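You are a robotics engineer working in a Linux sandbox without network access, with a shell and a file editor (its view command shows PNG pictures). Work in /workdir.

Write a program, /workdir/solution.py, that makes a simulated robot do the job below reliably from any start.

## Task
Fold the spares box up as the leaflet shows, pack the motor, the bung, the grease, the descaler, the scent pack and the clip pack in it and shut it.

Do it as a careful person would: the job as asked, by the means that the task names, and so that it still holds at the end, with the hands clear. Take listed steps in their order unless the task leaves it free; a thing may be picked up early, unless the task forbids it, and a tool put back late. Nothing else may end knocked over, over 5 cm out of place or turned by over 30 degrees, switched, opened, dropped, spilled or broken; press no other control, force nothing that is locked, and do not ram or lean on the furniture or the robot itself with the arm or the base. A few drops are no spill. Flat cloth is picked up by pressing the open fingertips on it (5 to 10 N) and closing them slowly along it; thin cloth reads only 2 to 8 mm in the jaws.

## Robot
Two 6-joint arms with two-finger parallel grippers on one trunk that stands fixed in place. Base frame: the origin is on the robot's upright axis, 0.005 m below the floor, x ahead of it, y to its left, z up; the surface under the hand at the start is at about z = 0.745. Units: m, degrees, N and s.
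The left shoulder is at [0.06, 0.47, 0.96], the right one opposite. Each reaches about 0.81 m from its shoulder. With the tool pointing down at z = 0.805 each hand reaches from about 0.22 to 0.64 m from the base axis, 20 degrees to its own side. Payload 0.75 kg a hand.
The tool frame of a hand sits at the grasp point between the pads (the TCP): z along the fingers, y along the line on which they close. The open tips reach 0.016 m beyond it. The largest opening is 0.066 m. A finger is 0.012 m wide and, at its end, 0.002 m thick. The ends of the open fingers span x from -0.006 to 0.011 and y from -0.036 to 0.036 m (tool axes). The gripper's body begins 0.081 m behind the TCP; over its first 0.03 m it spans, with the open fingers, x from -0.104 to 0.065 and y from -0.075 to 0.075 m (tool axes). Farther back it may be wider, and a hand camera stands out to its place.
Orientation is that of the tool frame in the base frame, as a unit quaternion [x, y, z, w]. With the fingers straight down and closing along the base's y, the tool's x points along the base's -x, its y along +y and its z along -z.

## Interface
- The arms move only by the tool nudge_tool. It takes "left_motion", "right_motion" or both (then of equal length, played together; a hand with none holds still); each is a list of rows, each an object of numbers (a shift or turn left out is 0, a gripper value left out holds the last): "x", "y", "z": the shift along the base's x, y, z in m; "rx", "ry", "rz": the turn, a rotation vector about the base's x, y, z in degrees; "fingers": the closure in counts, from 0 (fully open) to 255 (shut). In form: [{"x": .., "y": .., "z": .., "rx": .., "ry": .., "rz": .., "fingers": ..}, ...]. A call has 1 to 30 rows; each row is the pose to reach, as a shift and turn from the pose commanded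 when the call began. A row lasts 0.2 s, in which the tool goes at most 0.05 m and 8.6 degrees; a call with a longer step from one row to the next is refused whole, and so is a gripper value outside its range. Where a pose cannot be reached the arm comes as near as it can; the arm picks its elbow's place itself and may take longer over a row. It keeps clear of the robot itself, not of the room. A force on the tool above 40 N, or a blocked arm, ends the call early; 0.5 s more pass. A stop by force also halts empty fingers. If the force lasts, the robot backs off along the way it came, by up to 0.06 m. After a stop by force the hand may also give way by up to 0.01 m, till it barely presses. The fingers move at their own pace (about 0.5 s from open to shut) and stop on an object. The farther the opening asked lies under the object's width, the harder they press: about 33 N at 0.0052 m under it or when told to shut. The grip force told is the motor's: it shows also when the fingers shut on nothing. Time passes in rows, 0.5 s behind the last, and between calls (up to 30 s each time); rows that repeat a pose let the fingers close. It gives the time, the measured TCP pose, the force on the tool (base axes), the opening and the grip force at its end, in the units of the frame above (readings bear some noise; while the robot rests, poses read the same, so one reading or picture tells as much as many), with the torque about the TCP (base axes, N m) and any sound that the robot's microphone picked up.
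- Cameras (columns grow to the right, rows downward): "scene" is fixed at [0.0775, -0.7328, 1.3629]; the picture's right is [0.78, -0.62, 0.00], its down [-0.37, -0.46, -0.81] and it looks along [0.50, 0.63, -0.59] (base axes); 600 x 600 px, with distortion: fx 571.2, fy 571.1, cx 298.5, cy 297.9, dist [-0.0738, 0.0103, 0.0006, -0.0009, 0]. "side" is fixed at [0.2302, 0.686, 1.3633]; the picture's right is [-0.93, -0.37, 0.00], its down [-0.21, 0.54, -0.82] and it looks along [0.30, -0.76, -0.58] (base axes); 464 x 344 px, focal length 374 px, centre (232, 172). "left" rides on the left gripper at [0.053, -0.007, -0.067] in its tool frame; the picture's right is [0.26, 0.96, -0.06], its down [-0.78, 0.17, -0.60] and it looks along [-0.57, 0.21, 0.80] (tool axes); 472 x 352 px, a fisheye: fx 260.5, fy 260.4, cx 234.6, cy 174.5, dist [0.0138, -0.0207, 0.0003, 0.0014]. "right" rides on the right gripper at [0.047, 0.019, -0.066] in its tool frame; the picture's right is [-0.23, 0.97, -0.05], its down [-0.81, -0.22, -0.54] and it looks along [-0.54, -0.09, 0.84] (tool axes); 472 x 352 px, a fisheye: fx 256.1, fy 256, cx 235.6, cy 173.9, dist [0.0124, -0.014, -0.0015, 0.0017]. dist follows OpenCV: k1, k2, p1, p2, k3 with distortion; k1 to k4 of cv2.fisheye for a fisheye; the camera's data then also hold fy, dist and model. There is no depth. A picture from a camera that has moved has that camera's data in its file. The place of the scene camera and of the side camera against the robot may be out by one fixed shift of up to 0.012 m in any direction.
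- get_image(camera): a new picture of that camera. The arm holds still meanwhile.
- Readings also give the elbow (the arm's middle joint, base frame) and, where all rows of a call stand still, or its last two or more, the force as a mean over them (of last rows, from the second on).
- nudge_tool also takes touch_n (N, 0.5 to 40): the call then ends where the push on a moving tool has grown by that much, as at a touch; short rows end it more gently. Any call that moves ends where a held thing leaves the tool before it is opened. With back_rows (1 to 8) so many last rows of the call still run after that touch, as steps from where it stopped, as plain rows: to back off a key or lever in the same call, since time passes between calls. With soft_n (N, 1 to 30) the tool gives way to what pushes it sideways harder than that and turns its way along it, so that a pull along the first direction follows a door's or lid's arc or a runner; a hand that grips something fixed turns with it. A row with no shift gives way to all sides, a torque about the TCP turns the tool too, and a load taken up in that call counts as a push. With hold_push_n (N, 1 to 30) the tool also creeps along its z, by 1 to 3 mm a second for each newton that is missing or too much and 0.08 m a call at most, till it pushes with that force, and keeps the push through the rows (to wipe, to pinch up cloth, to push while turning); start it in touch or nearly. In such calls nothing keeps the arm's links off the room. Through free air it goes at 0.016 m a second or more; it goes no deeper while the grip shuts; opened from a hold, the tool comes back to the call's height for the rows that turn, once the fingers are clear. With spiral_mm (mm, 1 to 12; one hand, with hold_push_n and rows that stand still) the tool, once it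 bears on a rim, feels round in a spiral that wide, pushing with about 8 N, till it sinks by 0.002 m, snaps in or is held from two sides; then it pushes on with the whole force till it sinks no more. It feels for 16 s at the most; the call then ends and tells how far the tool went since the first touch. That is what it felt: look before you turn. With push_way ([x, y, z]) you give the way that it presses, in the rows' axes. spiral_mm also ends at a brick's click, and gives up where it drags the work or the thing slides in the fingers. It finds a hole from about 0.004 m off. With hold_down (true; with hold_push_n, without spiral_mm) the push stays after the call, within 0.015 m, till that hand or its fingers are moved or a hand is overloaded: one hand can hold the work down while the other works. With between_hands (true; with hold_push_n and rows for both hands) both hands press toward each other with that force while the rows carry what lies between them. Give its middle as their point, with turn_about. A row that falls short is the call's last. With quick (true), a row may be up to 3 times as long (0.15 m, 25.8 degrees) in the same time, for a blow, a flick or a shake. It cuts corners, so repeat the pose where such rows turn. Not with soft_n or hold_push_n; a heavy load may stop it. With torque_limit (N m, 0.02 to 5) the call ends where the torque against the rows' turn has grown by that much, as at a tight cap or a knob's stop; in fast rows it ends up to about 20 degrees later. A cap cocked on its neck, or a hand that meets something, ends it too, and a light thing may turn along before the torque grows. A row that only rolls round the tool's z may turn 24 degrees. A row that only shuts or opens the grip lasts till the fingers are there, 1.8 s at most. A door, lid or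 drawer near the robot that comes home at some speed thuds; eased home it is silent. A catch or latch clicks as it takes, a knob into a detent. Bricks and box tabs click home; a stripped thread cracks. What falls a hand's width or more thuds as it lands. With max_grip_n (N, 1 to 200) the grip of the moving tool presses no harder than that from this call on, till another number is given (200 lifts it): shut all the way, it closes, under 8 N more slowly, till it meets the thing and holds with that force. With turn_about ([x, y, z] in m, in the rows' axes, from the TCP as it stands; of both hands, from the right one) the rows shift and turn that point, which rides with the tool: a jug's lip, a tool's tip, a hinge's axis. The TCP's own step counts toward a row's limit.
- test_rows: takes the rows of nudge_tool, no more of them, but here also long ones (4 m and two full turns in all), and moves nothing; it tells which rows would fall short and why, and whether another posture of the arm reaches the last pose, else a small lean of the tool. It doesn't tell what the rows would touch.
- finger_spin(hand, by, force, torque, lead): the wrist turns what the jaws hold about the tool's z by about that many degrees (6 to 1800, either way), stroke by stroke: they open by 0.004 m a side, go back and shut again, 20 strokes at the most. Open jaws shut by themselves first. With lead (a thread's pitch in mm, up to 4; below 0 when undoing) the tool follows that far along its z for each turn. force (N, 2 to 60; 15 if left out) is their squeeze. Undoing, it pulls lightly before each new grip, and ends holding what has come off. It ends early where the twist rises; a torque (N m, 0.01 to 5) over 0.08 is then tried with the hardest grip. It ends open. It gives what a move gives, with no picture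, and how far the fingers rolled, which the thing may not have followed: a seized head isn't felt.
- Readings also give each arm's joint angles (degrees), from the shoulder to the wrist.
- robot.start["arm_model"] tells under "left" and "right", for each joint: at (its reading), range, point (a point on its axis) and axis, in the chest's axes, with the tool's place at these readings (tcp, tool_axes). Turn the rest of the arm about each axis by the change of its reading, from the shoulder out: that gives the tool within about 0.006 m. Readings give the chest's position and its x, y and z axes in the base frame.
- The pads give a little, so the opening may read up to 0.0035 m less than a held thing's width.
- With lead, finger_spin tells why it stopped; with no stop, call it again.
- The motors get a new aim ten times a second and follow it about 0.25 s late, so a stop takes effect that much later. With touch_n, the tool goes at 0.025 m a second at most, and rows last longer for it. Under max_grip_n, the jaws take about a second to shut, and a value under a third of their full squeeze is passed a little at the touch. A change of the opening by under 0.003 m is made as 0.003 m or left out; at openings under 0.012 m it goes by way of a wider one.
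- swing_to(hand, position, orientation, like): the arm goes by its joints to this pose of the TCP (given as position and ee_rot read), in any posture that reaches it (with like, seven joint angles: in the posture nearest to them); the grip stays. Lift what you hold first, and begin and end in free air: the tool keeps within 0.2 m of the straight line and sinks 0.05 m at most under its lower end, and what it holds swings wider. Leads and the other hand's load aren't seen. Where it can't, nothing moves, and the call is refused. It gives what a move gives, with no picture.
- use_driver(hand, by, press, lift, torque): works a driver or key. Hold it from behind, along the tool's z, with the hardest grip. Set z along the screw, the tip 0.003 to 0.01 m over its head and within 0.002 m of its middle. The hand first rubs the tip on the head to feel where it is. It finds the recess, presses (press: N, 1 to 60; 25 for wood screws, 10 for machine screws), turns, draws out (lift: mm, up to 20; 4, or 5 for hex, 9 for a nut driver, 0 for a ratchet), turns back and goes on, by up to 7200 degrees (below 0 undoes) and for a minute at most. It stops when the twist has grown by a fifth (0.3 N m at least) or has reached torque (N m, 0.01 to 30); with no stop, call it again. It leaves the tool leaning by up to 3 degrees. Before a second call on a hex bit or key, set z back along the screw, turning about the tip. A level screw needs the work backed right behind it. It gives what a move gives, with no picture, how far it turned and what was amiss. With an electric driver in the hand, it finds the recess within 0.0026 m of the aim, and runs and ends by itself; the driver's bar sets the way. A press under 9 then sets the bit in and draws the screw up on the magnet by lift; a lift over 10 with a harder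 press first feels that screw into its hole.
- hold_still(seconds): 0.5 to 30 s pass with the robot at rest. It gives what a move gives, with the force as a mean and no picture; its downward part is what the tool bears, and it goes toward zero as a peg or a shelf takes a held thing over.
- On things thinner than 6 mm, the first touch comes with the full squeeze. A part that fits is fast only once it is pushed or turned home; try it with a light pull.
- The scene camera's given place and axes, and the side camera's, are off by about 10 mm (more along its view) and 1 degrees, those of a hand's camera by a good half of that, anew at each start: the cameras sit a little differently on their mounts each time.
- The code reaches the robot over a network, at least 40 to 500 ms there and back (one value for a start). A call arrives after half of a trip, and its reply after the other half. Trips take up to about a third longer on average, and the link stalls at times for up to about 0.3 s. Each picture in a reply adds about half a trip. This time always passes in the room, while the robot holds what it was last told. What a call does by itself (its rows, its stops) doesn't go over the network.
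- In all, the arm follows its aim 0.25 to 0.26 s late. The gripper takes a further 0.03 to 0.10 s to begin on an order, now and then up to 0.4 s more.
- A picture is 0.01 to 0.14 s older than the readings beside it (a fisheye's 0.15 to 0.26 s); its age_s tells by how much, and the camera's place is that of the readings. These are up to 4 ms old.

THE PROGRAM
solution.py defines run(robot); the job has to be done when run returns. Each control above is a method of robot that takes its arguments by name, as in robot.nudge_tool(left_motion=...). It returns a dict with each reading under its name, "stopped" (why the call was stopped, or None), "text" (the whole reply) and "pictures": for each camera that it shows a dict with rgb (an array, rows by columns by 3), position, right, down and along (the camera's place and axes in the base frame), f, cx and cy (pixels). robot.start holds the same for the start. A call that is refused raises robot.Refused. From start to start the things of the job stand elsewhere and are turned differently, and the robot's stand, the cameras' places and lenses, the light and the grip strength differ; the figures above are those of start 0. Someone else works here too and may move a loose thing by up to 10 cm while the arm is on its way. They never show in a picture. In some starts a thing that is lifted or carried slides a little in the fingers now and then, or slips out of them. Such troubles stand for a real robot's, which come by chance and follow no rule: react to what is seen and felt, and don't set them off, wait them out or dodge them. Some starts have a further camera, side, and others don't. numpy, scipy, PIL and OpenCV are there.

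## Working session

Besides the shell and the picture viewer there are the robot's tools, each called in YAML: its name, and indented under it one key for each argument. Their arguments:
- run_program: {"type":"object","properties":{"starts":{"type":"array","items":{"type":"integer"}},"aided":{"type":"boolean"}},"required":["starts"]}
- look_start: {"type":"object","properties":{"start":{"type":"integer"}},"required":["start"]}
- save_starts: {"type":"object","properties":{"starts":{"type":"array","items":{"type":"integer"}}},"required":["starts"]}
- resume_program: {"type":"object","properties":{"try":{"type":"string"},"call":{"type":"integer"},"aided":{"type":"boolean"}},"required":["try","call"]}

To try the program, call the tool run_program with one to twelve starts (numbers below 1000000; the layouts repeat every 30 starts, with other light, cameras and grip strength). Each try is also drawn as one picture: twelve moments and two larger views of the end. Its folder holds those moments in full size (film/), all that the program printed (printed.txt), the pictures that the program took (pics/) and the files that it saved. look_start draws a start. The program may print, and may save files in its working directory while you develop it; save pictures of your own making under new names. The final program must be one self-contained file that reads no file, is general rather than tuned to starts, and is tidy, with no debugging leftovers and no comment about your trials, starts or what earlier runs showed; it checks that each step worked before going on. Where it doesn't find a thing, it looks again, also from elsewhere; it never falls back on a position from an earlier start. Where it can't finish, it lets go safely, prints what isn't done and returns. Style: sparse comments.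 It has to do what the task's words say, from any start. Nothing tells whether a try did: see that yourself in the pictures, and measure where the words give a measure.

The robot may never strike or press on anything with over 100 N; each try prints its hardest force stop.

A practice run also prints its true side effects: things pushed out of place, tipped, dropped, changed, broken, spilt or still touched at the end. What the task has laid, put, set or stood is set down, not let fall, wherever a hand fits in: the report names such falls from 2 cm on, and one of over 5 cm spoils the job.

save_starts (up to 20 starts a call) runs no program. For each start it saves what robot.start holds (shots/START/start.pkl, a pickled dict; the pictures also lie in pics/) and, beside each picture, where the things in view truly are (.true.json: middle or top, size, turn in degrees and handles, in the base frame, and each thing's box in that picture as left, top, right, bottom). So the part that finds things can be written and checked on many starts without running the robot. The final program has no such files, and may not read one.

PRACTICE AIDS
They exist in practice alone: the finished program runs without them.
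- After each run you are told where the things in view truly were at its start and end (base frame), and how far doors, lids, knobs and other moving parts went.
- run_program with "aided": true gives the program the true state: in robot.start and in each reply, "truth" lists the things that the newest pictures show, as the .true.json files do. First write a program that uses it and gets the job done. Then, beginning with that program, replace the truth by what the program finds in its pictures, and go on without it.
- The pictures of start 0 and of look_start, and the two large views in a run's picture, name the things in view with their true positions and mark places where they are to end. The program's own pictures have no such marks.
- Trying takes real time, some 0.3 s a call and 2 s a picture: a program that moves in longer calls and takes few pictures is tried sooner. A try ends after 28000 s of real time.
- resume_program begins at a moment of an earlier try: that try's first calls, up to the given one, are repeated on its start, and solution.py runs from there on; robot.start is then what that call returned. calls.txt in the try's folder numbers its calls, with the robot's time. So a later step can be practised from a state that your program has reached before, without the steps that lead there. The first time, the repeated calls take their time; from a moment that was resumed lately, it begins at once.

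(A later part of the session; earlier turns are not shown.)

```bash
cd /workdir && cat src/g_survey.py src/h_things.py
```

```text
TABLE_GRID = Grid((0.1, -0.8), (1.0, 0.8), 3 * MM)
LEAFLET_WIDTH, LEAFLET_HEIGHT, LEAFLET_LEAN = 0.42, 0.3, 18
TINT_WEIGHTS = np.float32([1, 1, 0.25])


def bearing(arm, point):
    d = point - arm.shoulder
    return np.degrees(np.arctan2(d[1], d[0]))


def tints(picture):
    """Per pixel the logarithms of red over green, of blue over green, and of the brightness."""
    return np.log(blur(picture.rgb, 0.8) + 4) @ np.float32([[1, 0, 1 / 3], [-1, -1, 1 / 3], [0, 1, 1 / 3]])


def unlike(tint, other, weights=TINT_WEIGHTS):
    return np.linalg.norm((tint - other) * weights, axis=-1)


def behind_stand(eye, ways):
    """Whether the robot's stand cuts off these downward lines of sight."""
    return eye[..., 0] + ways[..., 0] * np.maximum(eye[..., 2] - STAND_TOP, 0) / np.maximum(-ways[..., 2], 1e-3) < STAND_FRONT


def mosaic(pictures, images, points):
    """The mean of the images at points on the table, in favour of near and steep views, and its weight."""
    total, weights = 0, 1e-6
    for picture, image in zip(pictures, images):
        uv, ways = picture.project(points), points - picture.pose[:3, 3]
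        clear = (sample(picture.clear, uv) > 0.99) & ~behind_stand(picture.pose[:3, 3], ways)
        weight = (clear * ways[..., 2] ** 4 / (ways ** 2).sum(-1) ** 3)[..., None]
        total, weights = total + weight * sample(image, uv), weights + weight
    return (total / weights).astype(np.float32), weights[..., 0]


def rectangle_depth(cells, points):
    """How far the points lie within the rectangle that the cells fill, though with gaps."""
    axes = rot(EZ, cv2.minAreaRect(np.float32(cells))[2])[:2, :2]
    cells, points, depths = cells @ axes, points @ axes, []
    for k, sign in ((0, 1), (0, -1), (1, 1), (1, -1)):
        strips = ((cells[:, 1 - k] - cells[:, 1 - k].min()) / 0.02).astype(int)
        depths.append(np.percentile(ndimage.maximum(sign * cells[:, k], strips, np.unique(strips)), 80) - sign * points[..., k])
    return np.min(depths, 0)


class Surveyor(Mover):
    """Finds the blank, calibrates the arms and cameras on it, and maps the table."""

    def find_blank(self, pictures):
        for box, _, picture in sorted(((*spot_blank(p), p) for p in pictures), key=lambda s: -s[1]):
            if fit_blank(picture, inv(box) @ picture.pose, 20):
                self.scene.box = box
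                return
        raise Trouble("the flat box was not found")

    def calibration_views(self, arm, count):
        """Varied postures from which the hand camera sees much of the blank's outline."""
        lens, options = Picture(self.robot.start["pictures"][arm.hand]), []
        outline = apply(self.scene.box, OUTLINE[0])
        for _ in range(6000):
            target = apply(self.scene.box, [0, 0.06, 0]) + self.random.normal(0, [0.04, 0.07, 0])
            R = pointing(bearing(arm, target) + self.random.uniform(-80, 80), self.random.uniform(0, 55),
                         self.random.uniform(-180, 180))
            sight = R @ unit([-0.72, 0, 0.7])
            if sight[2] > -0.5:
                continue
            eye = target + sight * self.random.uniform(0.17, 0.3) / sight[2]
            T = frame(R, eye - R @ arm.mount[:3, 3])
            q, spare = arm.solve(T)
            if posture_margin(q, spare) < 0.4 or abs(q[3]) > 1.5 or T[2, 3] < self.scene.table + 0.1:
                continue
            uv = lens.project(outline, T @ arm.mount)
            free = lens.inside(uv, 15) & ((uv[:, 1] < 0.8 * lens.c[1]) | (abs(uv[:, 0] - lens.c[0]) < lens.w / 6))
            if (free & ~behind_stand(eye, outline - eye)).sum() > 140 and self.clearance(arm, [q], MAX_OPENING)[0] > 0.05:
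                options.append(q)
            if len(options) >= 80:
                break
        if len(options) < count:
            raise Trouble("the box cannot be viewed")
        options, scale = np.array(options), np.array([2, 2, 2, 1, 1.5, 0.6])
        chosen = [options[np.argmax([arm.tool(q)[2, 3] - arm.tool(q)[2, 2] * 0.2 for q in options])]]
        while len(chosen) < count:
            chosen.append(options[np.min([np.linalg.norm((options - q) * scale, axis=1) for q in chosen], 0).argmax()])
        views = [chosen.pop(0)]
        while chosen:
            views.append(chosen.pop(int(np.argmin([np.abs(q - views[-1]).max() for q in chosen]))))
        return views

    def calibrate_arms(self):
        """Find the arms' errors and the table's height; gives the pictures that were taken."""
        sightings, pictures, arms = [], [], list(self.arms.values())
        for arm in arms:
            self.park(self.other(arm))
            own = 0
            for q in self.calibration_views(arm, 11):
                self.travel(arm, arm.tool(q), MAX_OPENING)
                picture = self.look(arm)
                pictures.append(picture)
                fit = fit_blank(picture, inv(self.scene.box) @ picture.pose, 20) if own else None
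                fit = fit or fit_blank(picture, inv(spot_blank(picture)[0]) @ picture.pose)
                fit = fit or fit_blank(picture, inv(self.scene.box) @ picture.pose, 45)
                if fit:
                    sightings.append((picture, *fit))
                    own += 1
                    if own in (1, 3, 6):
                        self.scene.box = calibrate(arms, self.scene.box, sightings)[0]
            if own < 7:
                raise Trouble("the %s camera did not make out the flat box" % arm.hand)
        self.scene.box, misses = calibrate(arms, self.scene.box, sightings)
        if np.sort(misses)[-3] > 3 or max(abs(arm.errors / ERROR_SPREAD).max() for arm in arms) > 4.5:
            raise Trouble("the views of the flat box do not agree")
        self.scene.table = self.scene.box[2, 3] - HALF_CARD * MM
        for picture in pictures:
            picture.pose = picture.arm.tool(picture.q) @ picture.arm.lens()
        return pictures

    def view(self, arm, target, distance, merit=lambda sights: -4 * sights[:, 2]):
        """A picture of the target from about that far; merit rates the lines of sight."""
        eye = arm.lens()[:3, 3]
        sights = ORIENTATIONS @ unit(TIP + 0.008 * EZ - eye)
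        R, sights = ORIENTATIONS[sights[:, 2] < -0.5], sights[sights[:, 2] < -0.5]
        R, sights, spans = np.tile(R, (2, 1, 1)), np.tile(sights, (2, 1)), np.repeat([1, 1.25], len(R))
        eyes = target - sights * distance * spans[:, None]
        poses = frame(R, eyes - R @ eye)
        q, spare = arm.solve(poses)
        scores = (merit(sights) - 2.5 * spans - 0.5 * np.abs((q - arm.q) * [2, 2, 2, 1, 1, 1]).max(1) - 0.15 * q[:, 3] ** 2
                  - 100 * (posture_margin(q, spare) < 0.4) - 30 * np.maximum(0, STAND_FRONT - eyes[:, 0]))
        best = np.argsort(-scores)[:300]
        i = best[np.argmax(scores[best] + 100 * np.minimum(self.clearance(arm, q[best], MAX_OPENING), 0.05))]
        self.travel(arm, poses[i], MAX_OPENING)
        return self.look(arm)

    def overview(self):
        pictures = []
        for arm in reversed(self.arms.values()):
            self.park(self.other(arm))
            for spot in np.array([(0.6, 0.12), (0.6, 0.42), (0.36, 0.42)]) + self.random.normal(0, 0.015, (3, 2)):
                pictures.append(self.view(arm, np.append(spot * [1, SIDE[arm.hand]], self.scene.table), 0.33))
        return pictures

    def learn_colours(self, arm, pictures):
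        """How card and table look to this hand's camera, and which of its pixels the open fingers hide."""
        images, tones = [tints(p) for p in pictures], []
        for out in (-0.012, 0.015):
            points = apply(self.scene.box, OUTLINE[0] + out * OUTLINE[1])
            points = points[points[:, 0] > np.percentile(points[:, 0], 40)]
            seen = np.vstack([sample(image, p.project(points)) for p, image in zip(pictures, images)])
            tones.append(np.median(seen[seen[:, 2] > np.percentile(seen[:, 2], 80) - 0.5], 0))
        arm.card, arm.table = tones
        shown = np.sum([np.min([unlike(image, tone, [1, 1, 0.2]) for tone in tones], 0) < 0.1 for image in images], 0)
        dark = np.median([image[..., 2] for image in images], 0) < arm.card[2] - 0.35
        hidden = patches(grown(grown((shown == 0) & dark, -1), 3), 400)
        arm.clear = patches(~grown(hidden, 3), hidden.size / 4)

    def develop(self, picture):
        """Add the tints, and the pixels that no arm hides."""
        picture.tint, picture.clear = tints(picture), picture.arm.clear.astype(np.float32)
        centres, radii = arm_balls(self.other(picture.arm), *picture.other)
        local = apply(inv(picture.pose), centres)
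        sizes = picture.f[0] * np.arctan((radii + 8 * MM) / np.linalg.norm(local, axis=1)) * 1.15
        for uv, size in zip(picture.pixels(local)[local[:, 2] > 0], sizes[local[:, 2] > 0]):
            cv2.circle(picture.clear, (int(uv[0]), int(uv[1])), int(size) + 1, 0, -1)
        return picture

    def map_table(self, pictures):
        """Find the table's outline and the leaflet that stands on it."""
        grid = TABLE_GRID
        top, weight = mosaic(pictures, [p.tint - p.arm.table for p in pictures], grid.points(self.scene.table))
        green = (unlike(top, 0, [1, 1, 0.1]) < 0.14) & (weight > 0.02)
        green = patches(grown(grown(green, -2), 2), 4000)
        if not green.any():
            raise Trouble("the table was not made out")
        self.scene.inland = rectangle_depth(grid.xy[green], grid.xy)
        white = (~green & (top[..., 2] > 0.15) & (self.scene.inland > 0)).astype(np.float32)
        white[self.scene.gaps(grid.points(self.scene.table), np.zeros(1), only=PANELS) < 5 * MM] = 0
        patch, best = Grid((-0.27, -0.27), (0.271, 0.271), grid.cell), (0.5, None)
        for yaw in range(-40, 41, 2):
            x, y = np.moveaxis(patch.xy @ rot(EZ, yaw)[:2, :2], -1, 0)
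            foot, around = ((x > -m) & (x < 0.05) & (abs(y) < LEAFLET_WIDTH / 2 + m) for m in (0, 0.03))
            around &= ~foot
            scores = cv2.filter2D(white, -1, foot / foot.sum() - around / around.sum())
            if scores.max() > best[0]:
                best = scores.max(), flat(*grid.xy.reshape(-1, 2)[scores.argmax()], self.scene.table, yaw)
        if best[1] is not None:
            half = LEAFLET_WIDTH / 2 + 0.01
            self.scene.blocks = {"leaflet": (best[1] @ frame(rot(EY, LEAFLET_LEAN)), [-0.004, -half, 0],
                                             [0.35, half, LEAFLET_HEIGHT])}
# name: (usual size of the part to grip, round or not, tint against the card's, spread of that tint)
KINDS = {
    "motor": ((48, 48, 21), True, (-0.1, 0.08, 0), (0.12, 0.12, 0.3)),
    "bung": ((36, 36, 22), True, (-0.14, 0.2, -1.1), (0.1, 0.1, 0.3)),
    "grease": ((43, 43, 23), True, (0.02, -0.45, 0), (0.1, 0.22, 0.25)),
    "descaler": ((62, 40, 22), False, (-0.65, 0.28, -0.15), (0.2, 0.1, 0.3)),
    "scent pack": ((59, 36, 26), False, (-0.18, 0.14, 0.3), (0.08, 0.08, 0.17)),
    "clip pack": ((52, 36, 18), False, (0.8, -0.2, -0.5), (0.25, 0.2, 0.3)),
}
STRONGEST_TINTS = (-0.7, -0.5, -1.2), (0.85, 0.33, 0.4)
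THING_LEVEL = 17 * MM


def box_mask(picture, frames):
    """The pixels that the panels cover."""
    mask = np.zeros((picture.h, picture.w), np.uint8)
    for T, (_, _, _, outline) in zip(frames, PANELS.values()):
        rim = np.linspace(outline, np.roll(outline, -1, 0), 6, endpoint=False, axis=1).reshape(-1, 2)
        cv2.fillPoly(mask, [np.round(picture.project(rim @ T[:3, :2].T + T[:3, 3])).astype(np.int32)], 1)
    return mask > 0


def footprint(size, rounded):
    corners = turned(2, np.arange(24) * np.pi / 12)[:, :2, 0] if rounded else np.array([(1, 1), (1, -1), (-1, -1), (-1, 1)])
    return corners * size[:2] / 2


def thing_mask(picture, thing):
    corners = [np.insert(footprint(thing.size, thing.rounded), 2, z, 1) for z in (0.3 * thing.size[2], thing.size[2])]
    return hull_mask((picture.h, picture.w), picture.project(apply(thing.pose, np.vstack(corners))))


def strangeness(picture, scene):
    """Per pixel, how unlike the table and the box it is; then its tint."""
    arm, tint = picture.arm, picture.tint
    plain = ((unlike(tint, arm.table) < 0.2) * picture.clear)[::4, ::4, None]
    local = (blur(tint[::4, ::4] * plain, 7) + 0.01 * arm.table) / (blur(plain, 7)[..., None] + 0.01)
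    strange = unlike(tint, cv2.resize(local, (picture.w, picture.h)))
    shaded = arm.card + np.clip(tint[..., 2:] - arm.card[2], -0.6, 0.1) * np.float32([-0.3, 0.35, 1])
    strange = np.where(grown(box_mask(picture, posed(scene.box, scene.angles)), 3), np.minimum(strange, unlike(tint, shaded)), strange)
    return np.dstack([np.minimum(strange, 1), tint - arm.card]).astype(np.float32)


def match_shape(name, strange, grid, lean):
    """The best place for a kind of thing on a map that is seen along lean, and the cells that it covers."""
    size, rounded = np.array(KINDS[name][0]) * MM, KINDS[name][1]
    half = int(0.055 / grid.cell)
    levels = np.array([size[2] * 0.7 * (name == "motor"), size[2]]) - THING_LEVEL
    votes = strange + 0.4 * blur(strange, 0.006 / grid.cell) - 0.68

    def rated(yaw, scale):
        rim = footprint(size * scale, rounded) @ rot(EZ, -yaw)[:2, :2] + np.multiply.outer(levels, lean)[:, None]
        fine = hull_mask((6 * half + 3,) * 2, rim.reshape(-1, 2) * 3 / grid.cell + 3 * half + 1)
        shape = cv2.resize(fine.astype(np.float32), (2 * half + 1,) * 2, interpolation=cv2.INTER_AREA)
        scores = cv2.filter2D(votes, -1, shape)
        return scores.max(), yaw, scale, np.unravel_index(scores.argmax(), scores.shape), rim.reshape(-1, 2)

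    yaws = [0] if rounded else max(rated(yaw, 1)[:2] for yaw in range(0, 180, 12))[1] + np.arange(-6, 7, 2)
    _, yaw, scale, at, rim = max((rated(yaw, scale) for yaw in yaws for scale in (0.94, 1, 1.06)), key=lambda r: r[0])
    return Thing(name, flat(*grid.xy[at], 0, yaw), size * [scale, scale, 1], rounded), hull_mask(grid.shape, grid.pixels(grid.xy[at] + rim))


def spot_things(names, top, grid, allowed, lean):
    """Those of the named things that a map of strangeness, tints and what was seen shows."""
    strange, radius = np.clip(top[..., 0] / 0.1 - 1, 0, 1) * top[..., 4], round(0.066 / grid.cell)
    blobs = blur(strange, 0.014 / grid.cell) - 0.8 * blur(strange, 0.035 / grid.cell)
    crests = np.argwhere((blobs == ndimage.maximum_filter(blobs, radius)) & (blobs > 0.18) & allowed)
    found = []
    for j, i in sorted(crests, key=lambda c: -blobs[tuple(c)])[:12]:
        patch = Grid(grid.xy[j, i] - radius * grid.cell, grid.xy[j, i] + (radius + 0.5) * grid.cell, grid.cell)
        near = np.dstack([sample(layer.copy(), grid.pixels(patch.xy)) for layer in np.moveaxis(top, 2, 0)])
        out, seen = np.linalg.norm(patch.xy - grid.xy[j, i], axis=-1), near[..., 4] > 0.9
        level = np.clip(0.55 * np.median(near[out < 0.014, 0]), 0.13, 0.4)
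        own = np.where(seen, np.clip(1.5 * near[..., 0] / level - 1, 0, 1), 0.4) * np.clip(5.5 - out / 0.011, 0, 1)
        found.append([])
        for name in names:
            thing, shape = match_shape(name, own.astype(np.float32), patch, lean)
            core, ring = grown(shape, -round(0.005 / grid.cell)) & seen, grown(shape, round(0.012 / grid.cell)) & ~shape
            tint = np.clip(np.median(near[core, 1:4], 0), *STRONGEST_TINTS) if core.any() else np.full(3, 9)
            off = (tint - KINDS[name][2]) / KINDS[name][3]
            thing.score, thing.shown = own[shape].mean() - own[ring].mean() - 0.03 * off @ off, seen[shape].mean()
            found[-1].append(thing)
    if not found:
        return []
    rows, columns = linear_sum_assignment([[max(t.score, 0.2) for t in row] for row in found], maximize=True)
    return [found[r][c] for r, c in zip(rows, columns) if found[r][c].score > 0.2]


class Finder(Surveyor):
    """Finds the things that are to be packed."""

    def spot(self, names, pictures, grid, lean=(0, 0)):
        scene = self.scene
        points = grid.points(scene.table + THING_LEVEL)
        top, weight = mosaic(pictures, [strangeness(p, scene) for p in pictures], points)
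        seen = (weight > 0.05) & (TABLE_GRID.read(scene.inland, grid.xy + np.multiply(lean, THING_LEVEL)) > 5 * MM)
        known = list(scene.blocks) + [thing for thing in scene.things if thing.name not in names]
        allowed = scene.gaps(points, np.zeros(1), only=known) > 5 * MM
        things = spot_things(names, np.dstack([top, seen]), grid, allowed, lean)
        for thing in things:
            on_card = scene.gaps(thing.pose[None, :3, 3] + EZ * scene.box[2, 3], np.zeros(1), only=PANELS)[0] < 0
            thing.pose[2, 3] = scene.table + 2 * HALF_CARD * MM * on_card
        return things

    def find_things(self, pictures):
        """Find the things that are not yet packed, with more pictures as long as one is missing."""
        packed = [thing for thing in self.scene.things if thing.packed]
        names = [name for name in KINDS if name not in [thing.name for thing in packed]]
        for _ in range(3):
            self.scene.things = packed + self.spot(names, pictures, TABLE_GRID)
            if len(self.scene.things) == len(KINDS):
                return
            pictures = [self.develop(p) for p in self.overview()]
            for arm in self.arms.values():
                self.park(self.other(arm))
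                pictures.append(self.develop(self.view(arm, np.array([0.38, SIDE[arm.hand] * 0.12, self.scene.table]), 0.3)))

    def check_thing(self, arm, thing):
        """Look closely at a thing and note where it is; false if it is not there or not wholly in view."""
        for _ in range(2):
            centre = thing.pose[:3, 3] + EZ * THING_LEVEL
            picture = self.develop(self.view(arm, centre, 0.2, lambda sights: -8 * sights[:, 2]))
            way = centre - picture.pose[:3, 3]
            names = [t.name for t in self.scene.things if t is thing or not t.packed and apart(t.pose, thing.pose)[0] < 0.16]
            seen = self.spot(names, [picture], Grid(centre[:2] - 0.15, centre[:2] + 0.15, 1.5 * MM), -way[:2] / way[2])
            seen = [t for t in seen if t.name == thing.name]
            if not seen:
                return False
            moved = apart(seen[0].pose, thing.pose)[0]
            thing.pose, thing.size = seen[0].pose, seen[0].size
            if moved < 0.025 and seen[0].shown > 0.8:
                return True
        return False

    def survey(self, pictures):
        self.find_blank(pictures)
        pictures = self.calibrate_arms() + self.overview()
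        for arm in self.arms.values():
            self.learn_colours(arm, [p for p in pictures if p.arm is arm])
        self.map_table([self.develop(p) for p in pictures])
        self.find_things(pictures)

    def still_there(self, arm, thing):
        """Whether the open hand's camera shows the thing at its place."""
        picture = self.develop(self.look(arm))
        seen = grown(thing_mask(picture, thing), -2) & (picture.clear > 0)
        return seen.sum() < 200 or (strangeness(picture, self.scene)[seen, 0] > 0.12).mean() > 0.72

    def search(self):
        for arm in self.arms.values():
            self.let_go(arm)
        self.find_things([self.develop(p) for p in self.overview()])
```

```bash
cd /workdir && cat src/j_strokes.py
```

```text
CREASE_MOMENT = 0.75


def lowest(R, corners):
    """For each orientation, the corner that lies lowest."""
    heights = R[..., 2, :] @ corners.T
    weights = np.exp((heights.min(-1, keepdims=True) - heights) / (0.5 * MM))
    return weights @ corners / weights.sum(-1, keepdims=True)


def placed(R, tool_points, places):
    return frame(R, places - (R @ tool_points[..., None])[..., 0])


def pairs(R, options):
    """Every orientation with every option."""
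    options = np.asarray(options, float)
    return np.repeat(R, len(options), 0), np.tile(options, (len(R),) + (1,) * (options.ndim - 1))


def extent(crease, names):
    """Low and high corner of flat panels in the frame of a crease."""
    points = np.vstack([np.insert(PANELS[name][3], 2, 0, 1) for name in names])
    points = apply(inv(CREASES[crease]), points)
    return points.min(0), points.max(0)


def moment(name):
    low, high = extent(name, [name])
    return CREASE_MOMENT * (high[2] - low[2])


def sprung_back(angle):
    return float(np.clip(0.7 * (angle - 15), 0, 0.55 * angle))


def leaning(most):
    """Tool orientations in a panel's frame with the jaws on its faces, leaning along its crease."""
    return np.array([aim([-np.cos(a), 0, np.sin(a)], [s * np.sin(a), 0, s * np.cos(a)])
                     for a in np.radians(range(-most, most + 1, 5)) for s in (-1, 1)])


def needed(*strokes):
    """The best of the strokes that could be planned."""
    if not any(strokes):
        raise Trouble("there is no room for the hand")
    return max(filter(None, strokes), key=lambda stroke: stroke.score)


class Stroke:
    """A planned path of one hand."""

    def __init__(self, arm, poses, opening, score, **more):
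        self.arm, self.poses, self.opening, self.score = arm, poses, opening, score
        self.route = arm.solve(poses, arm.solve(poses[len(poses) // 2])[0])[0]
        self.balls = arm_balls(arm, self.route, opening)
        self.__dict__.update(more)


class Folder(Tracker):
    """Holding the card down, prying panels off the table and bending them."""

    def beside(self, arm):
        """The room that the other arm takes."""
        other = self.other(arm)
        return arm_balls(other, other.q, other.opening)

    def begin(self, stroke, exact=False):
        self.travel(stroke.arm, stroke.poses[0], stroke.opening, exact, stroke.route[0])

    def approach(self, stroke, exact=False):
        """Begin a stroke on the loose box, and make sure with the other hand's camera that it is still there."""
        self.begin(stroke, exact)
        self.confirm(self.other(stroke.arm))

    def plan_hold(self, arm, spots, strokes=()):
        """Fingertips on one of the spots of the bottom, clear of the other hand's strokes."""
        spots = np.insert(np.array(spots, float), 2, HALF_CARD, 1) * MM
        R = self.reachable(arm, apply(self.scene.box, spots.mean(0)))
        R, spots = pairs(R[R[:, 2, 2] < -0.6], spots)
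        down = placed(R, lowest(R, finger_edges(0, 0)[0]), apply(self.scene.box, spots))
        merit = R[:, 2, 2] - 8 * np.linalg.norm(spots - spots[0], axis=1)
        states = [{}] + [state for stroke in strokes for state in stroke.states[::-2]]
        avoid = (np.vstack([s.balls[0] for s in strokes]), strokes[0].balls[1]) if strokes else None
        i, score = self.choose(arm, np.stack([shift(EZ * 0.015) @ down] + [down] * len(states), 1), merit, 0,
                               [{}] + states, ("table", "bottom"), 0, avoid)
        return i is not None and Stroke(arm, np.array([shift(EZ * 0.015) @ down[i], down[i]]), 0, score)

    def hold(self, stroke, force):
        self.approach(stroke)
        stroke.arm.holds = "bottom"
        self.follow(stroke.arm, stroke.poses[1:], step=0.006, rest=0)
        self.lean(stroke.arm, -EZ * force, 0.3)

    def plan_pinch(self, arm, name, panels, spots, opening, avoid=None, motion=np.eye(4)):
        """The jaws take a wall by its faces at a spot (radius, depth, place along the crease) and set it upright."""
        grips, at = pairs(leaning(75), np.array(spots) * MM)
        rest = self.scene.angles[name]
        paths = self.scene.crease(name) @ frame(turned(2, np.radians([rest, rest, 90]))) @ frame(grips, at)[:, None]
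        paths[:, 0] = shift(0.045 * EZ) @ paths[:, 0]
        merit = (np.minimum(0, 10 * posture_margin(*arm.solve(motion @ paths[:, 1])) - 5)
                 - 0.5 * grips[:, 2, 2] ** 2 - 10 * np.linalg.norm(at - at[0], axis=1))
        i, score = self.choose(arm, paths, merit, [opening, opening, 3 * MM], [{}, {}, {name: 90}], panels, 0, avoid)
        return i is not None and Stroke(arm, paths[i], opening, score, name=name)

    def pinch(self, stroke, thinnest=1 * MM, thickest=5 * MM):
        arm = stroke.arm
        self.follow(arm, stroke.poses[1:2])
        arm.holds = stroke.name
        self.fingers(arm, 0, max_grip_n=200)
        if not thinnest < arm.opening < thickest:
            raise Trouble("the jaws missed the card")

    def let_go(self, arm):
        held, arm.holds = arm.holds, None
        if held:
            self.follow(arm, [arm.tool()], rest=0)
            if held != "bottom":
                self.fingers(arm, arm.opening + 0.02)
            self.follow(arm, [shift(EZ * (0.015 if held == "bottom" else 0.045)) @ arm.tool()], rest=0)

    def withdraw(self, arm):
        self.let_go(arm)
        self.park(arm)

    def single_handed(self, planner):
        """Begin the stroke of the arm that is better placed for it, with the other arm out of the way."""
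        for arm in self.arms.values():
            self.let_go(arm)
        stroke = needed(*map(planner, self.arms.values()))
        self.park(self.other(stroke.arm))
        self.approach(stroke)
        return stroke

    def braced(self, arm, planner, spots, force):
        """The arm's stroke, with the other hand holding the bottom down at one of the spots."""
        other, free = self.other(arm), needed(planner(None))
        if other.holds == "bottom":
            stroke = planner(self.beside(arm))
            if stroke and stroke.score > free.score - 0.7 and all(
                    (self.scene.gaps(*self.beside(arm), state, ("table", "bottom")) > COMFORT / 2).all() for state in stroke.states):
                return stroke
        self.withdraw(arm)
        self.let_go(other)
        self.hold(needed(self.plan_hold(other, spots, [free])), force)
        self.inspect(arm, free.name)
        return needed(planner(self.beside(arm)))

    def plan_pry(self, arm, name, spots, angle, avoid):
        """One finger presses on the cut edge of a flat panel and carries it round the crease."""
        H, length = self.scene.crease(name), extent(name, [name])[1][0]
        angles = np.linspace(0, angle, 4)
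        ring = turned(2, np.radians(angles)) @ [length, -MM, 0]
        steps = np.vstack([[length + 7 * MM, 12 * MM, 0], [length + 7 * MM, -HALF_CARD * MM, 0], ring])
        states = [{name: a} for a in [0, 0, *angles]]
        options = self.reachable(arm, apply(H, [length, 0, np.mean(spots) * MM]))
        best = None
        for finger in (-1, 1):
            corners, _ = finger_edges(finger, MAX_OPENING)
            face = options @ unit([0, -finger, -0.087]) @ H[:3, :3]
            R, along = pairs(options[(face[:, 0] < -0.7) & (face[:, 1] > 0.1) & (face[:, 1] < 0.55)], spots)
            face = R @ unit([0, -finger, -0.087]) @ H[:3, :3]
            tips = lowest(R, corners[::2])
            places = apply(H, steps + along[:, None, None] * EZ * MM)
            paths = placed(R[:, None], tips[:, None], places)
            edges = (R @ finger_edges(finger, 0)[1][::2].T).transpose(0, 2, 1) @ H[:3, :3]
            ahead = -((R @ (corners[::2].sum(0) - 2 * tips)[..., None])[..., 0] @ H[:3, 0])
            merit = (-6 * (face[:, 1] - 0.27) ** 2 - 3 * face[:, 2] ** 2 - 0.005 * abs(along - spots[0])
                     - 8 * np.maximum(0, 0.1 - edges[..., 0].min(1)) - np.maximum(0, ahead / MM))
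            i, score = self.choose(arm, paths, merit, MAX_OPENING, states, ("table", *PANELS), finger, avoid,
                                   best.score if best else -np.inf)
            if i is not None:
                best = Stroke(arm, paths[i], MAX_OPENING, score, name=name, states=states, tip=tips[i], angle=angle,
                              length=length)
        return best

    def pry(self, stroke, thrust):
        arm, H = stroke.arm, self.scene.crease(stroke.name)
        out = H[:3, 0]
        self.begin(stroke, exact=True)
        self.follow(arm, [shift(-EZ * MM) @ stroke.poses[1]], step=0.005, rest=0)
        self.lean(arm, -3 * EZ)
        level = shift(EZ * (apply(arm.tool(), stroke.tip) - apply(stroke.poses[2], stroke.tip)))
        self.follow(arm, [level @ stroke.poses[2]] * 2, [-1.5 * EZ - 1.5 * out, -1.5 * EZ - 0.7 * thrust * out], step=0.003, rest=0)
        for hop in (1, 2, 3, 0):
            self.lean(arm, -2 * EZ - thrust * out)
            start = apply(arm.tool(), stroke.tip)
            short = (start - apply(stroke.poses[2], stroke.tip)) @ out
            if short < 3 * MM or not hop:
                break
            self.follow(arm, shift(hop * MM * EZ) @ [arm.tool(), level @ stroke.poses[2]], step=0.003)
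        if short < -0.02:
            raise Trouble("the finger slid over the card")
        turns = H[:3, :3] @ turned(2, np.radians(np.r_[1, 2, 4, 7, np.linspace(10, stroke.angle, 6)]))
        places = start + stroke.length * (turns[:, :, 0] - out)
        forces = turns[:, :, 1] * moment(stroke.name) / stroke.length
        forces[:4] -= np.outer([3, 2, 1, 0.5], EZ)
        forces -= turns[:, :, 0] * thrust * (1 + 0.7 * turns[:, 2:, 0])
        poses = placed(stroke.poses[2, :3, :3], stroke.tip, places)
        self.follow(arm, poses, forces, step=stroke.length / 14)
        self.follow(arm, [poses[-2], poses[-3], shift(turns[-3, :, 0] * 0.012) @ poses[-3]],
                    [forces[-2] / 2, 0 * EZ, 0 * EZ])
        self.scene.angles[stroke.name] = sprung_back(stroke.angle)

    def plan_wedge(self, arm, ear, angle, avoid=None):
        """One finger slides in under a raised ear as far as the side wall, and lifts that."""
        name = PANELS[ear][0]
        H = self.scene.crease(name)
        end = extent(name, [ear])
        end = np.sign(end[0][2]) * np.sort(np.abs([end[0][2], end[1][2]]))
        inward, floor = -np.sign(end[0]) * EZ, 1 * MM
        angles = np.linspace(0, angle, 4)
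        under = np.array([40 * MM, floor, end[0]]) + inward * 4 * MM
        before = np.array([30 * MM, floor, end[1]]) - inward * 10 * MM
        steps = np.vstack([before + EY * 0.012, before, turned(2, np.radians(angles)) @ under])
        states = [{name: a} for a in [0, 0, *angles]]
        options = self.reachable(arm, apply(H, under))
        best = None
        for finger in (-1, 1):
            face = options @ unit([0, -finger, -0.087]) @ H[:3, :3]
            way = options[:, :, 2] @ H[:3, :3]
            usable = (face[:, 1] > 0.7) & (way @ inward > 0.55)
            R, face, way = options[usable], face[usable], way[usable]
            corners = finger_edges(finger, MAX_OPENING)[0]
            tips = corners.mean(0) + R[:, 2] * (R[:, 2] @ (corners - corners.mean(0)).T).min(1)[:, None]
            paths = placed(R[:, None], tips[:, None], apply(H, steps))
            merit = 4 * (face[:, 1] - 1) - 3 * way[:, 0] ** 2
            i, score = self.choose(arm, paths, merit, MAX_OPENING, states, ("table", *PANELS), finger, avoid,
                                   best.score if best else -np.inf)
            if i is not None:
                best = Stroke(arm, paths[i], MAX_OPENING, score, name=name, states=states, tip=tips[i], angle=angle,
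                              normals=(H[:3, :3] @ turned(2, np.radians(angles)))[:, :, 1],
                              flatten=placed(R[i], tips[i], apply(H, [8 * MM, 7.5 * MM, end[1]] + inward * 10 * MM)))
        return best

    def wedge(self, stroke):
        arm = stroke.arm
        self.begin(stroke, exact=True)
        way, lift = unit((stroke.poses[2] - stroke.poses[1])[:3, 3]), 0
        for k, done in enumerate((0, 0.08, 0.35, 0.6, 0.8, 1, 1, 1, 1)):
            T = between(*stroke.poses[1:3], done)
            self.follow(arm, [shift(lift * EZ) @ T], max(k - 2, 0) * (0.8 * way + 0.3 * EZ), step=0.005)
            miss = apply(T, stroke.tip) - apply(arm.tool(), stroke.tip)
            lift += 0.7 * miss[2]
            if done == 1 and miss @ way < 8 * MM:
                break
        else:
            self.follow(arm, stroke.poses[1::-1])
            raise Trouble("the finger did not get under the side wall")
        self.follow(arm, stroke.poses[3:], stroke.normals[1:] * moment(stroke.name) / 0.036, step=0.004)
        # The ear is pressed flat again, or it would dig in once the side wall is past upright.
        out = shift((stroke.poses[1] - stroke.poses[2])[:3, 3]) @ stroke.poses[-3]
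        over = shift(0.038 * EZ) @ stroke.flatten
        self.follow(arm, [stroke.poses[-2], stroke.poses[-3], out, shift(0.03 * EZ) @ out, over, *[stroke.flatten] * 4, over])
        self.scene.angles[stroke.name] = sprung_back(stroke.angle)

    def plan_sweep(self, arm, name, panels, spots, angle, avoid, lead=12 * MM):
        """A finger pushes on the outer face of panels, at a spot (radius, place along the crease)."""
        H, (low, high) = self.scene.crease(name), extent(name, panels)
        spots = np.array(spots, float) * MM
        start = self.scene.angles[name]
        angles = np.r_[start, start, np.linspace(start, angle, max(3, int((angle - start) / 22) + 2))]
        frames = H @ frame(turned(2, np.radians(angles)))
        states = [{name: a} for a in angles]
        options = self.reachable(arm, apply(frames[len(angles) // 2 + 1], np.insert(spots.mean(0), 1, 0)))
        upright = abs(H[2, 2]) > 0.7
        if upright:
            options = options[abs(options[:, :, 2] @ H[:3, 2]) > 0.8]
        best = None
        for finger in (0, -1, 1):
            opening = MAX_OPENING * abs(finger)
            corners, edges = finger_edges(finger, opening)
            R, at = pairs(options, spots)
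            local = frames[:, :3, :3].transpose(0, 2, 1) @ R[:, None]
            ends = (corners - corners.mean(0)) @ local.transpose(0, 1, 3, 2) + np.insert(at, 1, 0, 1)[:, None, None]
            ways = edges @ local.transpose(0, 1, 3, 2)
            runs = ((np.where(ways > 0, high, low) - ends) / (ways + 1e-9))[..., ::2].min(-1).clip(0, 0.07)
            back = (ends[..., 1] + np.maximum(ways[..., 1], 0) * runs).max(-1)
            slant = (back - ends[..., 1].max(-1)) / np.minimum(high[::2] - at, at - low[::2] + [1, 0]).min(1)[:, None]
            places = np.stack(np.broadcast_arrays(at[:, :1], -back - HALF_CARD * MM, at[:, 1:]), -1)
            places[:, :2, 1] -= lead
            places = np.einsum("kij,nkj->nki", frames[:, :3, :3], places) + H[:3, 3]
            floor = self.scene.table + 2 * MM - (R[:, 2] @ (corners - corners.mean(0)).T).min(1)
            cramped = np.maximum(0, floor - places[:, 1, 2]) / lead
            places[:, :2, 2] += cramped[:, None] * lead
            places[:, 0] += unit(frames[0, :3, 0] * [1, 1, 0]) * 0.018 if frames[0, 2, 1] > 0.6 else -R[:, :, 2] * 0.02
            paths = placed(R[:, None], corners.mean(0), places)
            flaws = 0.6 * (slant[:, 2] ** 2 + slant[:, -1] ** 2) + 3 * upright * (slant[:, 2:5] ** 2).mean(1) + cramped ** 2
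            i, score = self.choose(arm, paths, np.where(cramped < 0.9, -flaws - 0.1 * abs(finger), -np.inf), opening, states,
                                   ("table", *panels), finger, avoid, best.score if best else -np.inf)
            if i is not None:
                best = Stroke(arm, paths[i], opening, score, name=name, states=states, tip=corners.mean(0),
                              angles=angles, radius=at[i, 0], normals=frames[:, :3, 1])
        return best

    def sweep(self, stroke, first=1):
        """Bend the crease, from that pose of the stroke on, and ease off."""
        arm, angles = stroke.arm, stroke.angles
        forces = stroke.normals * moment(stroke.name) / stroke.radius * np.clip((angles - angles[0]) / 25, 0, 1)[:, None]
        self.follow(arm, stroke.poses[first:], forces[first:], step=max(0.007, stroke.radius / 15))
        self.reach(arm, stroke.poses[-1], stroke.normals[-1], np.linalg.norm(forces[-1]) + 3, stroke.radius / 20, stroke.tip, 2)
        self.bends[stroke.name] = angles[-1]
        rest = self.scene.angles[stroke.name] = sprung_back(angles[-1])
        last = max(2, int(np.searchsorted(angles, rest)) - 1)
        away = shift(-stroke.normals[last] * 0.004 - stroke.poses[last, :3, 2] * 0.02) @ stroke.poses[last]
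        self.follow(arm, [*stroke.poses[-2:last - 1:-1], away], step=max(0.01, stroke.radius / 12))

    def plan_jaws(self, arm, frames, spots, openings, states, touched, avoid, **more):
        """Fingertips either side of each frame's origin, the hand out along its x, at one of the spots along its z."""
        grips, along = pairs(leaning(50), spots)
        tips = lowest(grips[:, [1, 2, 0]], finger_edges(0, 0)[0])
        paths = frames @ placed(grips, tips, along[:, None] * EZ * MM)[:, None]
        merit = -grips[:, 2, 2] ** 2 - 0.005 * abs(along - spots[0])
        i, score = self.choose(arm, paths, merit, openings, states, touched, 0, avoid)
        return i is not None and Stroke(arm, paths[i], openings[0], score, states=states, openings=np.array(openings),
                                        tip=tips[i], **more)
```

```bash
cd /workdir && cat src/k_pack.py src/l_shift.py
```

```text
CELLS = {"motor": (0, 38), "bung": (54, 34), "grease": (-54, 34),
         "descaler": (0, -30), "scent pack": (51, -30), "clip pack": (-51, -30)}
PACKING_FLOOR = Grid((-0.078, -0.066), (0.079, 0.071), 3 * MM)
PAD = np.array([3, 0, 9]) * MM
GENTLE_GRIP = 10
WORK_ROOM = 0.075


def off_blank(box, points):
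    """How far points lie from the flat blank, seen from above."""
    points = apply(inv(box), points) * [1, 1, 0]
    return np.min([block_distance(points, *slab) for slab in SLABS.values()], 0)


class Packer(Folder):
    """Picks the loose things up and sets them down."""

    def off_work(self, points):
        return np.minimum(off_blank(self.place, points), off_blank(self.first_place, points))

    def grips(self, arm, thing, rough):
        """Tool poses in the thing's frame with which the arm can take it, and their merits."""
        yaws = np.arange(0, 360, 15)
        if not thing.rounded:
            yaws = np.add.outer([0, 180], [0, -12, 12, -24, 24] if rough else [0]).ravel()
            yaws = np.r_[yaws, [90, 270] * bool(thing.size[0] < (0.057 if rough else 0.05))]
        R = pointing(*np.transpose([(yaw, tilt, roll) for yaw in yaws for tilt in range(0, 66, 8) for roll in (0, 180)]))
        R = np.concatenate([R @ turned(0, np.radians(lean)) for lean in [0, -8, 8] + [-16, 16, -24, 24] * rough])
        grips = placed(R, PAD, EZ * max(thing.size[2] - 9 * MM, (17 if thing.name == "bung" else 11) * MM))
        grips = grips[posture_margin(*arm.solve(thing.pose @ grips)) > 0]
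        askew = 0 if thing.rounded else np.minimum(2, 3 * abs(grips[:, 0, 1]))
        return grips, -0.5 * (1 + grips[:, 2, 2]) - 4 * abs(grips[:, 2, 1]) - askew

    def plan_carry(self, arm, thing, places, merits, packs):
        """A grip on the thing and the best of the places to set it down."""
        grips, quality = self.grips(arm, thing, rough=not packs)
        g, k = np.indices((len(grips), len(places))).reshape(2, -1)
        wide, ajar = MAX_OPENING, thing.size[1] + 3 * MM
        take, leave = thing.pose @ grips[g], np.array(places)[k] @ grips[g]
        paths = np.stack([take @ shift(-0.045 * EZ), take, leave, shift(0.06 * EZ) @ leave], 1)
        merit = np.array(merits)[k] + quality[g]
        self.scene.things.remove(thing)
        i, score = self.choose(arm, paths, merit, [wide, wide, ajar, ajar], None, ("table", "bottom"), 0, self.beside(arm))
        self.scene.things.append(thing)
        return i is not None and Stroke(arm, paths[i], wide, score, thing=thing, grip=grips[g[i]], packs=packs)

    def free_places(self, thing):
        """A few places in the box for a thing, near its own cell or else on a low pack, and their merits."""
        scene, floor = self.scene, PACKING_FLOOR.xy.reshape(-1, 2)
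        places = flat(*np.tile(floor, (2, 1)).T, HALF_CARD * MM, np.repeat([90, 0], len(floor)))
        rim = footprint(thing.size, thing.rounded)
        rim = apply(places, np.insert(np.linspace(rim, np.roll(rim, 1, 0), 2 if thing.rounded else 5).reshape(-1, 2), 2, 5 * MM, 1))
        room = scene.gaps(apply(scene.box, rim), np.zeros(1), only=[t for t in scene.things if t.packed]).min(1)
        merits = 60 * np.minimum(room - 0.012, 0) - 40 * np.linalg.norm(places[:, :2, 3] - np.multiply(CELLS[thing.name], MM), axis=1)
        merits -= places[:, 0, 0] + 100 * ((room < 4 * MM) | ((rim[..., :2] < floor[0]) | (rim[..., :2] > floor[-1])).any((1, 2)))
        options = [(t.pose @ shift(t.size[2] * EZ), -4) for t in scene.things
                   if t.packed and not t.rounded and t.pose[2, 3] + t.size[2] + thing.size[2] < scene.table + 0.048]
        while merits.max() > -50 and len(options) < 6:
            best = places[merits.argmax()]
            options.append((scene.box @ best, merits.max()))
            merits[apart(places, best)[0] < 0.002 + 0.003 * len(options)] = -100
        return options

    def plan_packing(self, arm, thing):
        options = [(place @ flat(0, 0, 0, yaw), merit) for place, merit in self.free_places(thing)
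                   for yaw in range(0, 360, 15 if thing.rounded else 180)]
        return options and self.plan_carry(arm, thing, *zip(*options), packs=True)

    def plan_staging(self, arm, thing):
        """Bring a thing to a free place in easy reach."""
        spots = np.array([(x, SIDE[arm.hand] * y, self.scene.table) for x in np.arange(0.3, 0.62, 0.015)
                          for y in np.arange(0.22, 0.62, 0.015)])
        room = np.min([self.scene.gaps(spots + EZ * 0.01, np.zeros(1), ignored=("table", thing)),
                       self.off_work(spots) - 0.02, TABLE_GRID.read(self.scene.inland, spots) + 0.02], 0)
        merits = 20 * np.minimum(room, 0.08) - 3 * abs(np.linalg.norm((spots - arm.shoulder)[:, :2], axis=1) - 0.43)
        spot = spots[np.argmax(merits - np.linalg.norm(spots - thing.pose[:3, 3], axis=1))]
        turns = np.arange(0, 360, 15)
        return self.plan_carry(arm, thing, flat(*spot, bearing(arm, spot) + turns), -abs(np.sin(np.radians(turns))), packs=False)

    def carry(self, stroke):
        arm, thing = stroke.arm, stroke.thing
        before, take, leave, above = stroke.poses
        self.begin(stroke, exact=True)
        if not self.still_there(arm, thing):
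            raise Trouble("the %s is not where it was" % thing.name)
        self.follow(arm, [take])
        self.fingers(arm, 0, max_grip_n=GENTLE_GRIP)
        if arm.opening < 0.014:
            self.follow(arm, [take, before], opening=MAX_OPENING)
            raise Trouble("the jaws missed the " + thing.name)
        self.scene.things.remove(thing)
        arm.load = thing.balls()
        arm.load[:, :3] = apply(inv(stroke.grip), arm.load[:, :3])
        self.carried = stroke
        self.follow(arm, [shift(0.03 * EZ) @ take], step=0.015)
        self.travel(arm, above if stroke.packs else shift(0.03 * EZ) @ leave, exact=True, near=stroke.route[-1])
        self.set_down(leave)
        thing.packed = stroke.packs

    def set_down(self, pose):
        arm, thing = self.carried.arm, self.carried.thing
        self.follow(arm, [shift(0.01 * EZ) @ pose, shift(0.004 * EZ) @ pose, pose], step=0.014)
        if arm.opening < 0.012:
            raise Trouble("the %s has left the jaws" % thing.name)
        self.fingers(arm, min(MAX_OPENING, arm.opening + 7 * MM), max_grip_n=GENTLE_GRIP)
        arm.load, thing.pose, self.carried = NO_LOAD, pose @ inv(self.carried.grip), None
        self.scene.things.append(thing)
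        self.follow(arm, [shift(0.06 * EZ) @ pose], step=0.015)
        self.fingers(arm, arm.asked, max_grip_n=200)

    def end_carry(self):
        """Put the carried thing back, or note where it left the jaws."""
        stroke, arm = self.carried, self.carried.arm
        self.wait(1)
        if arm.opening > 0.012:
            self.travel(arm, shift(0.03 * EZ) @ stroke.poses[1], near=stroke.route[1])
            return self.set_down(stroke.poses[1])
        stroke.thing.pose = flat(*arm.tool()[:2, 3], self.scene.table, 0)
        self.scene.things.append(stroke.thing)
        arm.load, self.carried = NO_LOAD, None
        self.fingers(arm, 0.03, max_grip_n=200)

    def examine(self, thing):
        """The arm on the thing's side, after a close look at the thing."""
        arm = self.arms["left" if thing.pose[1, 3] > 0 else "right"]
        self.let_go(arm)
        self.withdraw(self.other(arm))
        if not self.check_thing(arm, thing):
            self.scene.things.remove(thing)
            raise Trouble("the %s is not where it was" % thing.name)
        return arm

    def set_aside(self, thing):
        self.carry(needed(self.plan_staging(self.examine(thing), thing)))
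        thing.staged = True

    def pack(self, thing):
        arm = self.examine(thing)
        stroke = self.plan_packing(arm, thing)
        if not stroke or stroke.score < -2.6 and not thing.staged:
            stroke, thing.staged = self.plan_staging(arm, thing) or stroke, True
        self.carry(needed(stroke))
FRICTION_RADIUS = 0.155
# x, y (mm) and the direction into the card (degrees) of places on the blank's edge that a fingertip can push
PUSH_SPOTS = [(0, -188.3, 90), (50, -191.4, 90), (87.5, -170, 177), (116, -137.5, 90), (141.2, -98, 180), (143, -50, 180),
              (143, 10, 180), (143, 62, 180), (141.2, 98, 180), (130, 205, 180), (130, 245, 180), (112, 269.6, -112),
              (76, 307, -165), (55, 328.8, -90), (0, 328.8, -90)]


def _pushes(steps=4):
    """For each push: the fingertip's frame on the blank, its travel, and the blank's motion step by step."""
    spots = sorted({(s * x, y, (90 + s * (way - 90)) % 360) for x, y, way in PUSH_SPOTS for s in (-1, 1)})
    pushes = []
    for (x, y, way), askew in ((spot, askew) for spot in spots for askew in (0, -18, 18)):
        contact, force = flat(x * MM, y * MM, 0, way), rot(EZ, way + askew)[:, 0]
        lever = contact[:3, 3] - MASS_CENTRE
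        spin = np.cross(lever, force)[2] / FRICTION_RADIUS ** 2 + 1e-3
        pivot = MASS_CENTRE + np.cross(EZ, force) / spin
        for travel in np.array([10, 18, 28, 42, 60, 85, 115, 150]) * MM:
            turn = np.degrees(travel / np.linalg.norm(contact[:3, 3] - pivot)) * np.sign(spin)
            pushes.append((contact, travel + abs(askew) * MM, [hinge(pivot, EZ, a) for a in np.linspace(0, turn, steps + 1)]))
    return map(np.array, zip(*pushes))


PUSH_CONTACTS, PUSH_EFFORTS, PUSH_MOTIONS = _pushes()


def misplacement(box, place):
    """Below 1 where the blank lies well enough."""
    turn = (heading(box) - heading(place) + 180) % 360 - 180
    return np.sqrt((((box - place)[..., :2, 3] / [0.014, 0.025]) ** 2).sum(-1) + (turn / 4.5) ** 2)


def first_push(box, place, footing, room, barred):
    """The first of a few pushes that bring the blank to its place; footing and room are maps for fingertip and card."""
    rim = np.vstack([OUTLINE[0][::8], MASS_CENTRE])
    boxes, costs, firsts, best = box[None], np.zeros(1), None, (3 * misplacement(box, place), None)
    for _ in range(5):
        starts = apply(boxes, apply(PUSH_CONTACTS, -0.012 * EX))
        i, k = np.nonzero(TABLE_GRID.read(footing, starts) & (~barred if firsts is None else True))
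        after, cost = boxes[i] @ PUSH_MOTIONS[k, -1], costs[i] + 1 + PUSH_EFFORTS[k] / 0.2
        order = np.argsort(cost + 0.5 * misplacement(after, place))[:12000]
        paths = boxes[i[order], None] @ PUSH_MOTIONS[k[order], 1:]
        fine = TABLE_GRID.read(footing, (paths @ PUSH_CONTACTS[k[order], None])[..., :3, 3]).all(1)
        rooms = TABLE_GRID.read(room, apply(paths[:, 1::2], rim))
        order = order[fine & rooms[..., :-1, 0].all((1, 2)) & rooms[..., -1, 1].all(1)]
        if not len(order):
            break
        cells = np.round(np.column_stack([after[order, :2, 3] / 0.008, heading(after[order]) / 2]))
        order = order[np.sort(np.unique(cells, axis=0, return_index=True)[1])[:400]]
        boxes, costs, firsts = after[order], cost[order], k[order] if firsts is None else firsts[i[order]]
        totals = costs + 3 * misplacement(boxes, place)
        best = min(best, (totals.min(), firsts[totals.argmin()]), key=lambda b: b[0])
    return best[1]


class Shifter(Packer):
    """Pushes the flat blank to where both hands can work on it."""

    def choose_place(self):
        """The hands' roles, the working place, and a first place with table under the near ear's end."""
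        self.near = -1 if self.scene.box[0, 0] > 0 else 1
        self.fore = self.arms["right" if self.near < 0 else "left"]
        self.aft = self.other(self.fore)
        places = flat(np.arange(0.4, 0.48, 0.005), 0, self.scene.box[2, 3], 90 + 90 * self.near)
        supports = np.array([(0.08, -0.13, 0), (0.08, 0.08, 0), (0.06, 0.25, 0), (0.125, -0.15, 0)]) * [self.near, 1, 1]
        depths = np.minimum(TABLE_GRID.read(self.scene.inland, apply(places, supports)), 0.015)
        self.place, self.first_place = places[depths[:, :3].min(1).argmax()], places[depths.min(1).argmax()]

    def plan_push(self, arm, contacts):
        """The shut fingertips come down beside the blank and slide along the table."""
        frames = np.concatenate([contacts[0] @ shift([(-0.012, 0, 0.015), (-0.012, 0, 0)]), contacts]) @ shift(-HALF_CARD * MM * EZ)
        R = self.reachable(arm, contacts[2, :3, 3])
        R = R[R[:, 2, 2] < -0.55]
        corners, edges = finger_edges(0, 0)
        points = np.vstack([corners, corners + 5 * MM * edges]) @ R.transpose(0, 2, 1) @ contacts[2, :3, :3]
        heights = points[..., 2] - points[..., 2].min(1, keepdims=True)
        lead = np.where(heights < 1.5 * MM, points[..., 0], -1).max(1)
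        overhang = ((points[..., 0] - lead[:, None]) / (heights + 0.1 * MM)).max(1)
        offsets = np.column_stack([lead, points[:, :4, 1].mean(1), points[..., 2].min(1)]) @ contacts[2, :3, :3].T
        paths = frame(R[:, None], frames[:, :3, 3] - offsets[:, None])
        i, score = self.choose(arm, paths, -3 * overhang ** 2 - 1 - R[:, 2, 2], 0, None, ("table", *PANELS))
        return i is not None and Stroke(arm, paths[i], 0, score)

    def push_blank(self):
        scene, barred = self.scene, np.zeros(len(PUSH_EFFORTS), bool)
        points = TABLE_GRID.points(scene.table + 0.008)
        gaps = scene.gaps(points, np.zeros(1), only=[*scene.blocks, *scene.things])
        span = np.min([np.linalg.norm(TABLE_GRID.xy - arm.shoulder[:2], axis=-1) for arm in self.arms.values()], 0)
        footing = (scene.inland > 0.008) & (points[..., 0] > STAND_FRONT + 0.05) & (gaps > 0.022) & (span < 0.73)
        room = np.dstack([gaps > 0.012, scene.inland > 0.05])
        for _ in range(12):
            k = first_push(scene.box, self.first_place, footing, room, barred)
            if k is None:
                break
            strokes = [self.plan_push(arm, scene.box @ PUSH_MOTIONS[k] @ PUSH_CONTACTS[k]) for arm in self.arms.values()]
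            stroke = max(filter(None, strokes), key=lambda s: s.score, default=None)
            if stroke and stroke.score > -2.5:
                return self.push(stroke, PUSH_MOTIONS[k, -1])
            barred |= apart(PUSH_CONTACTS, PUSH_CONTACTS[k])[0] < MM
        self.set_aside(min(scene.things, key=lambda t: off_blank(scene.box, t.pose[:3, 3]) + t.staged))

    def push(self, stroke, motion):
        """The fingertips slide on the table, or just over it where friction would wedge them in."""
        arm, poses = stroke.arm, stroke.poses[1:]
        self.park(self.other(arm))
        self.approach(stroke)
        self.follow(arm, poses[:1], step=0.005, rest=0)
        self.lean(arm, -2.5 * EZ)
        ways, rise = unit(np.diff(poses[:, :3, 3], axis=0)), arm.yielding(EZ)
        wedging = (ways @ rise).max() / rise[2]
        level, lift, press = (arm.tool() - poses[0])[2, 3], 0.7 * MM * (wedging > 0.45), 2 * (wedging <= 0.45)
        count = int(apart(poses[0], poses[-1])[0] / (0.015 if wedging > 0.15 else 0.04)) + 1
        for done in np.linspace(0, len(ways) - 1e-6, count + 1)[1:]:
            goal, way = between(*poses[int(done):][:2], done % 1), ways[int(done)]
            self.follow(arm, [shift(EZ * (level + lift)) @ goal], (0.5 + press / 2) * way - press * EZ, step=0.007)
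            for _ in range(3):
                if arm.force @ way < -12 and arm.force[2] > 10:
                    level, lift, press = (arm.tool() - goal)[2, 3], lift + MM, 0
                    self.follow(arm, [shift(EZ * (lift + MM)) @ arm.tool(), shift(EZ * (level + lift)) @ goal], step=0.005)
            lift -= max(0, (arm.tool() - goal)[2, 3] - level - 1.2 * MM)
        self.follow(arm, [shift(0.02 * EZ - 0.008 * ways[-1]) @ arm.tool()], rest=0)
        self.scene.box = self.scene.box @ motion
        self.inspect(arm)
```

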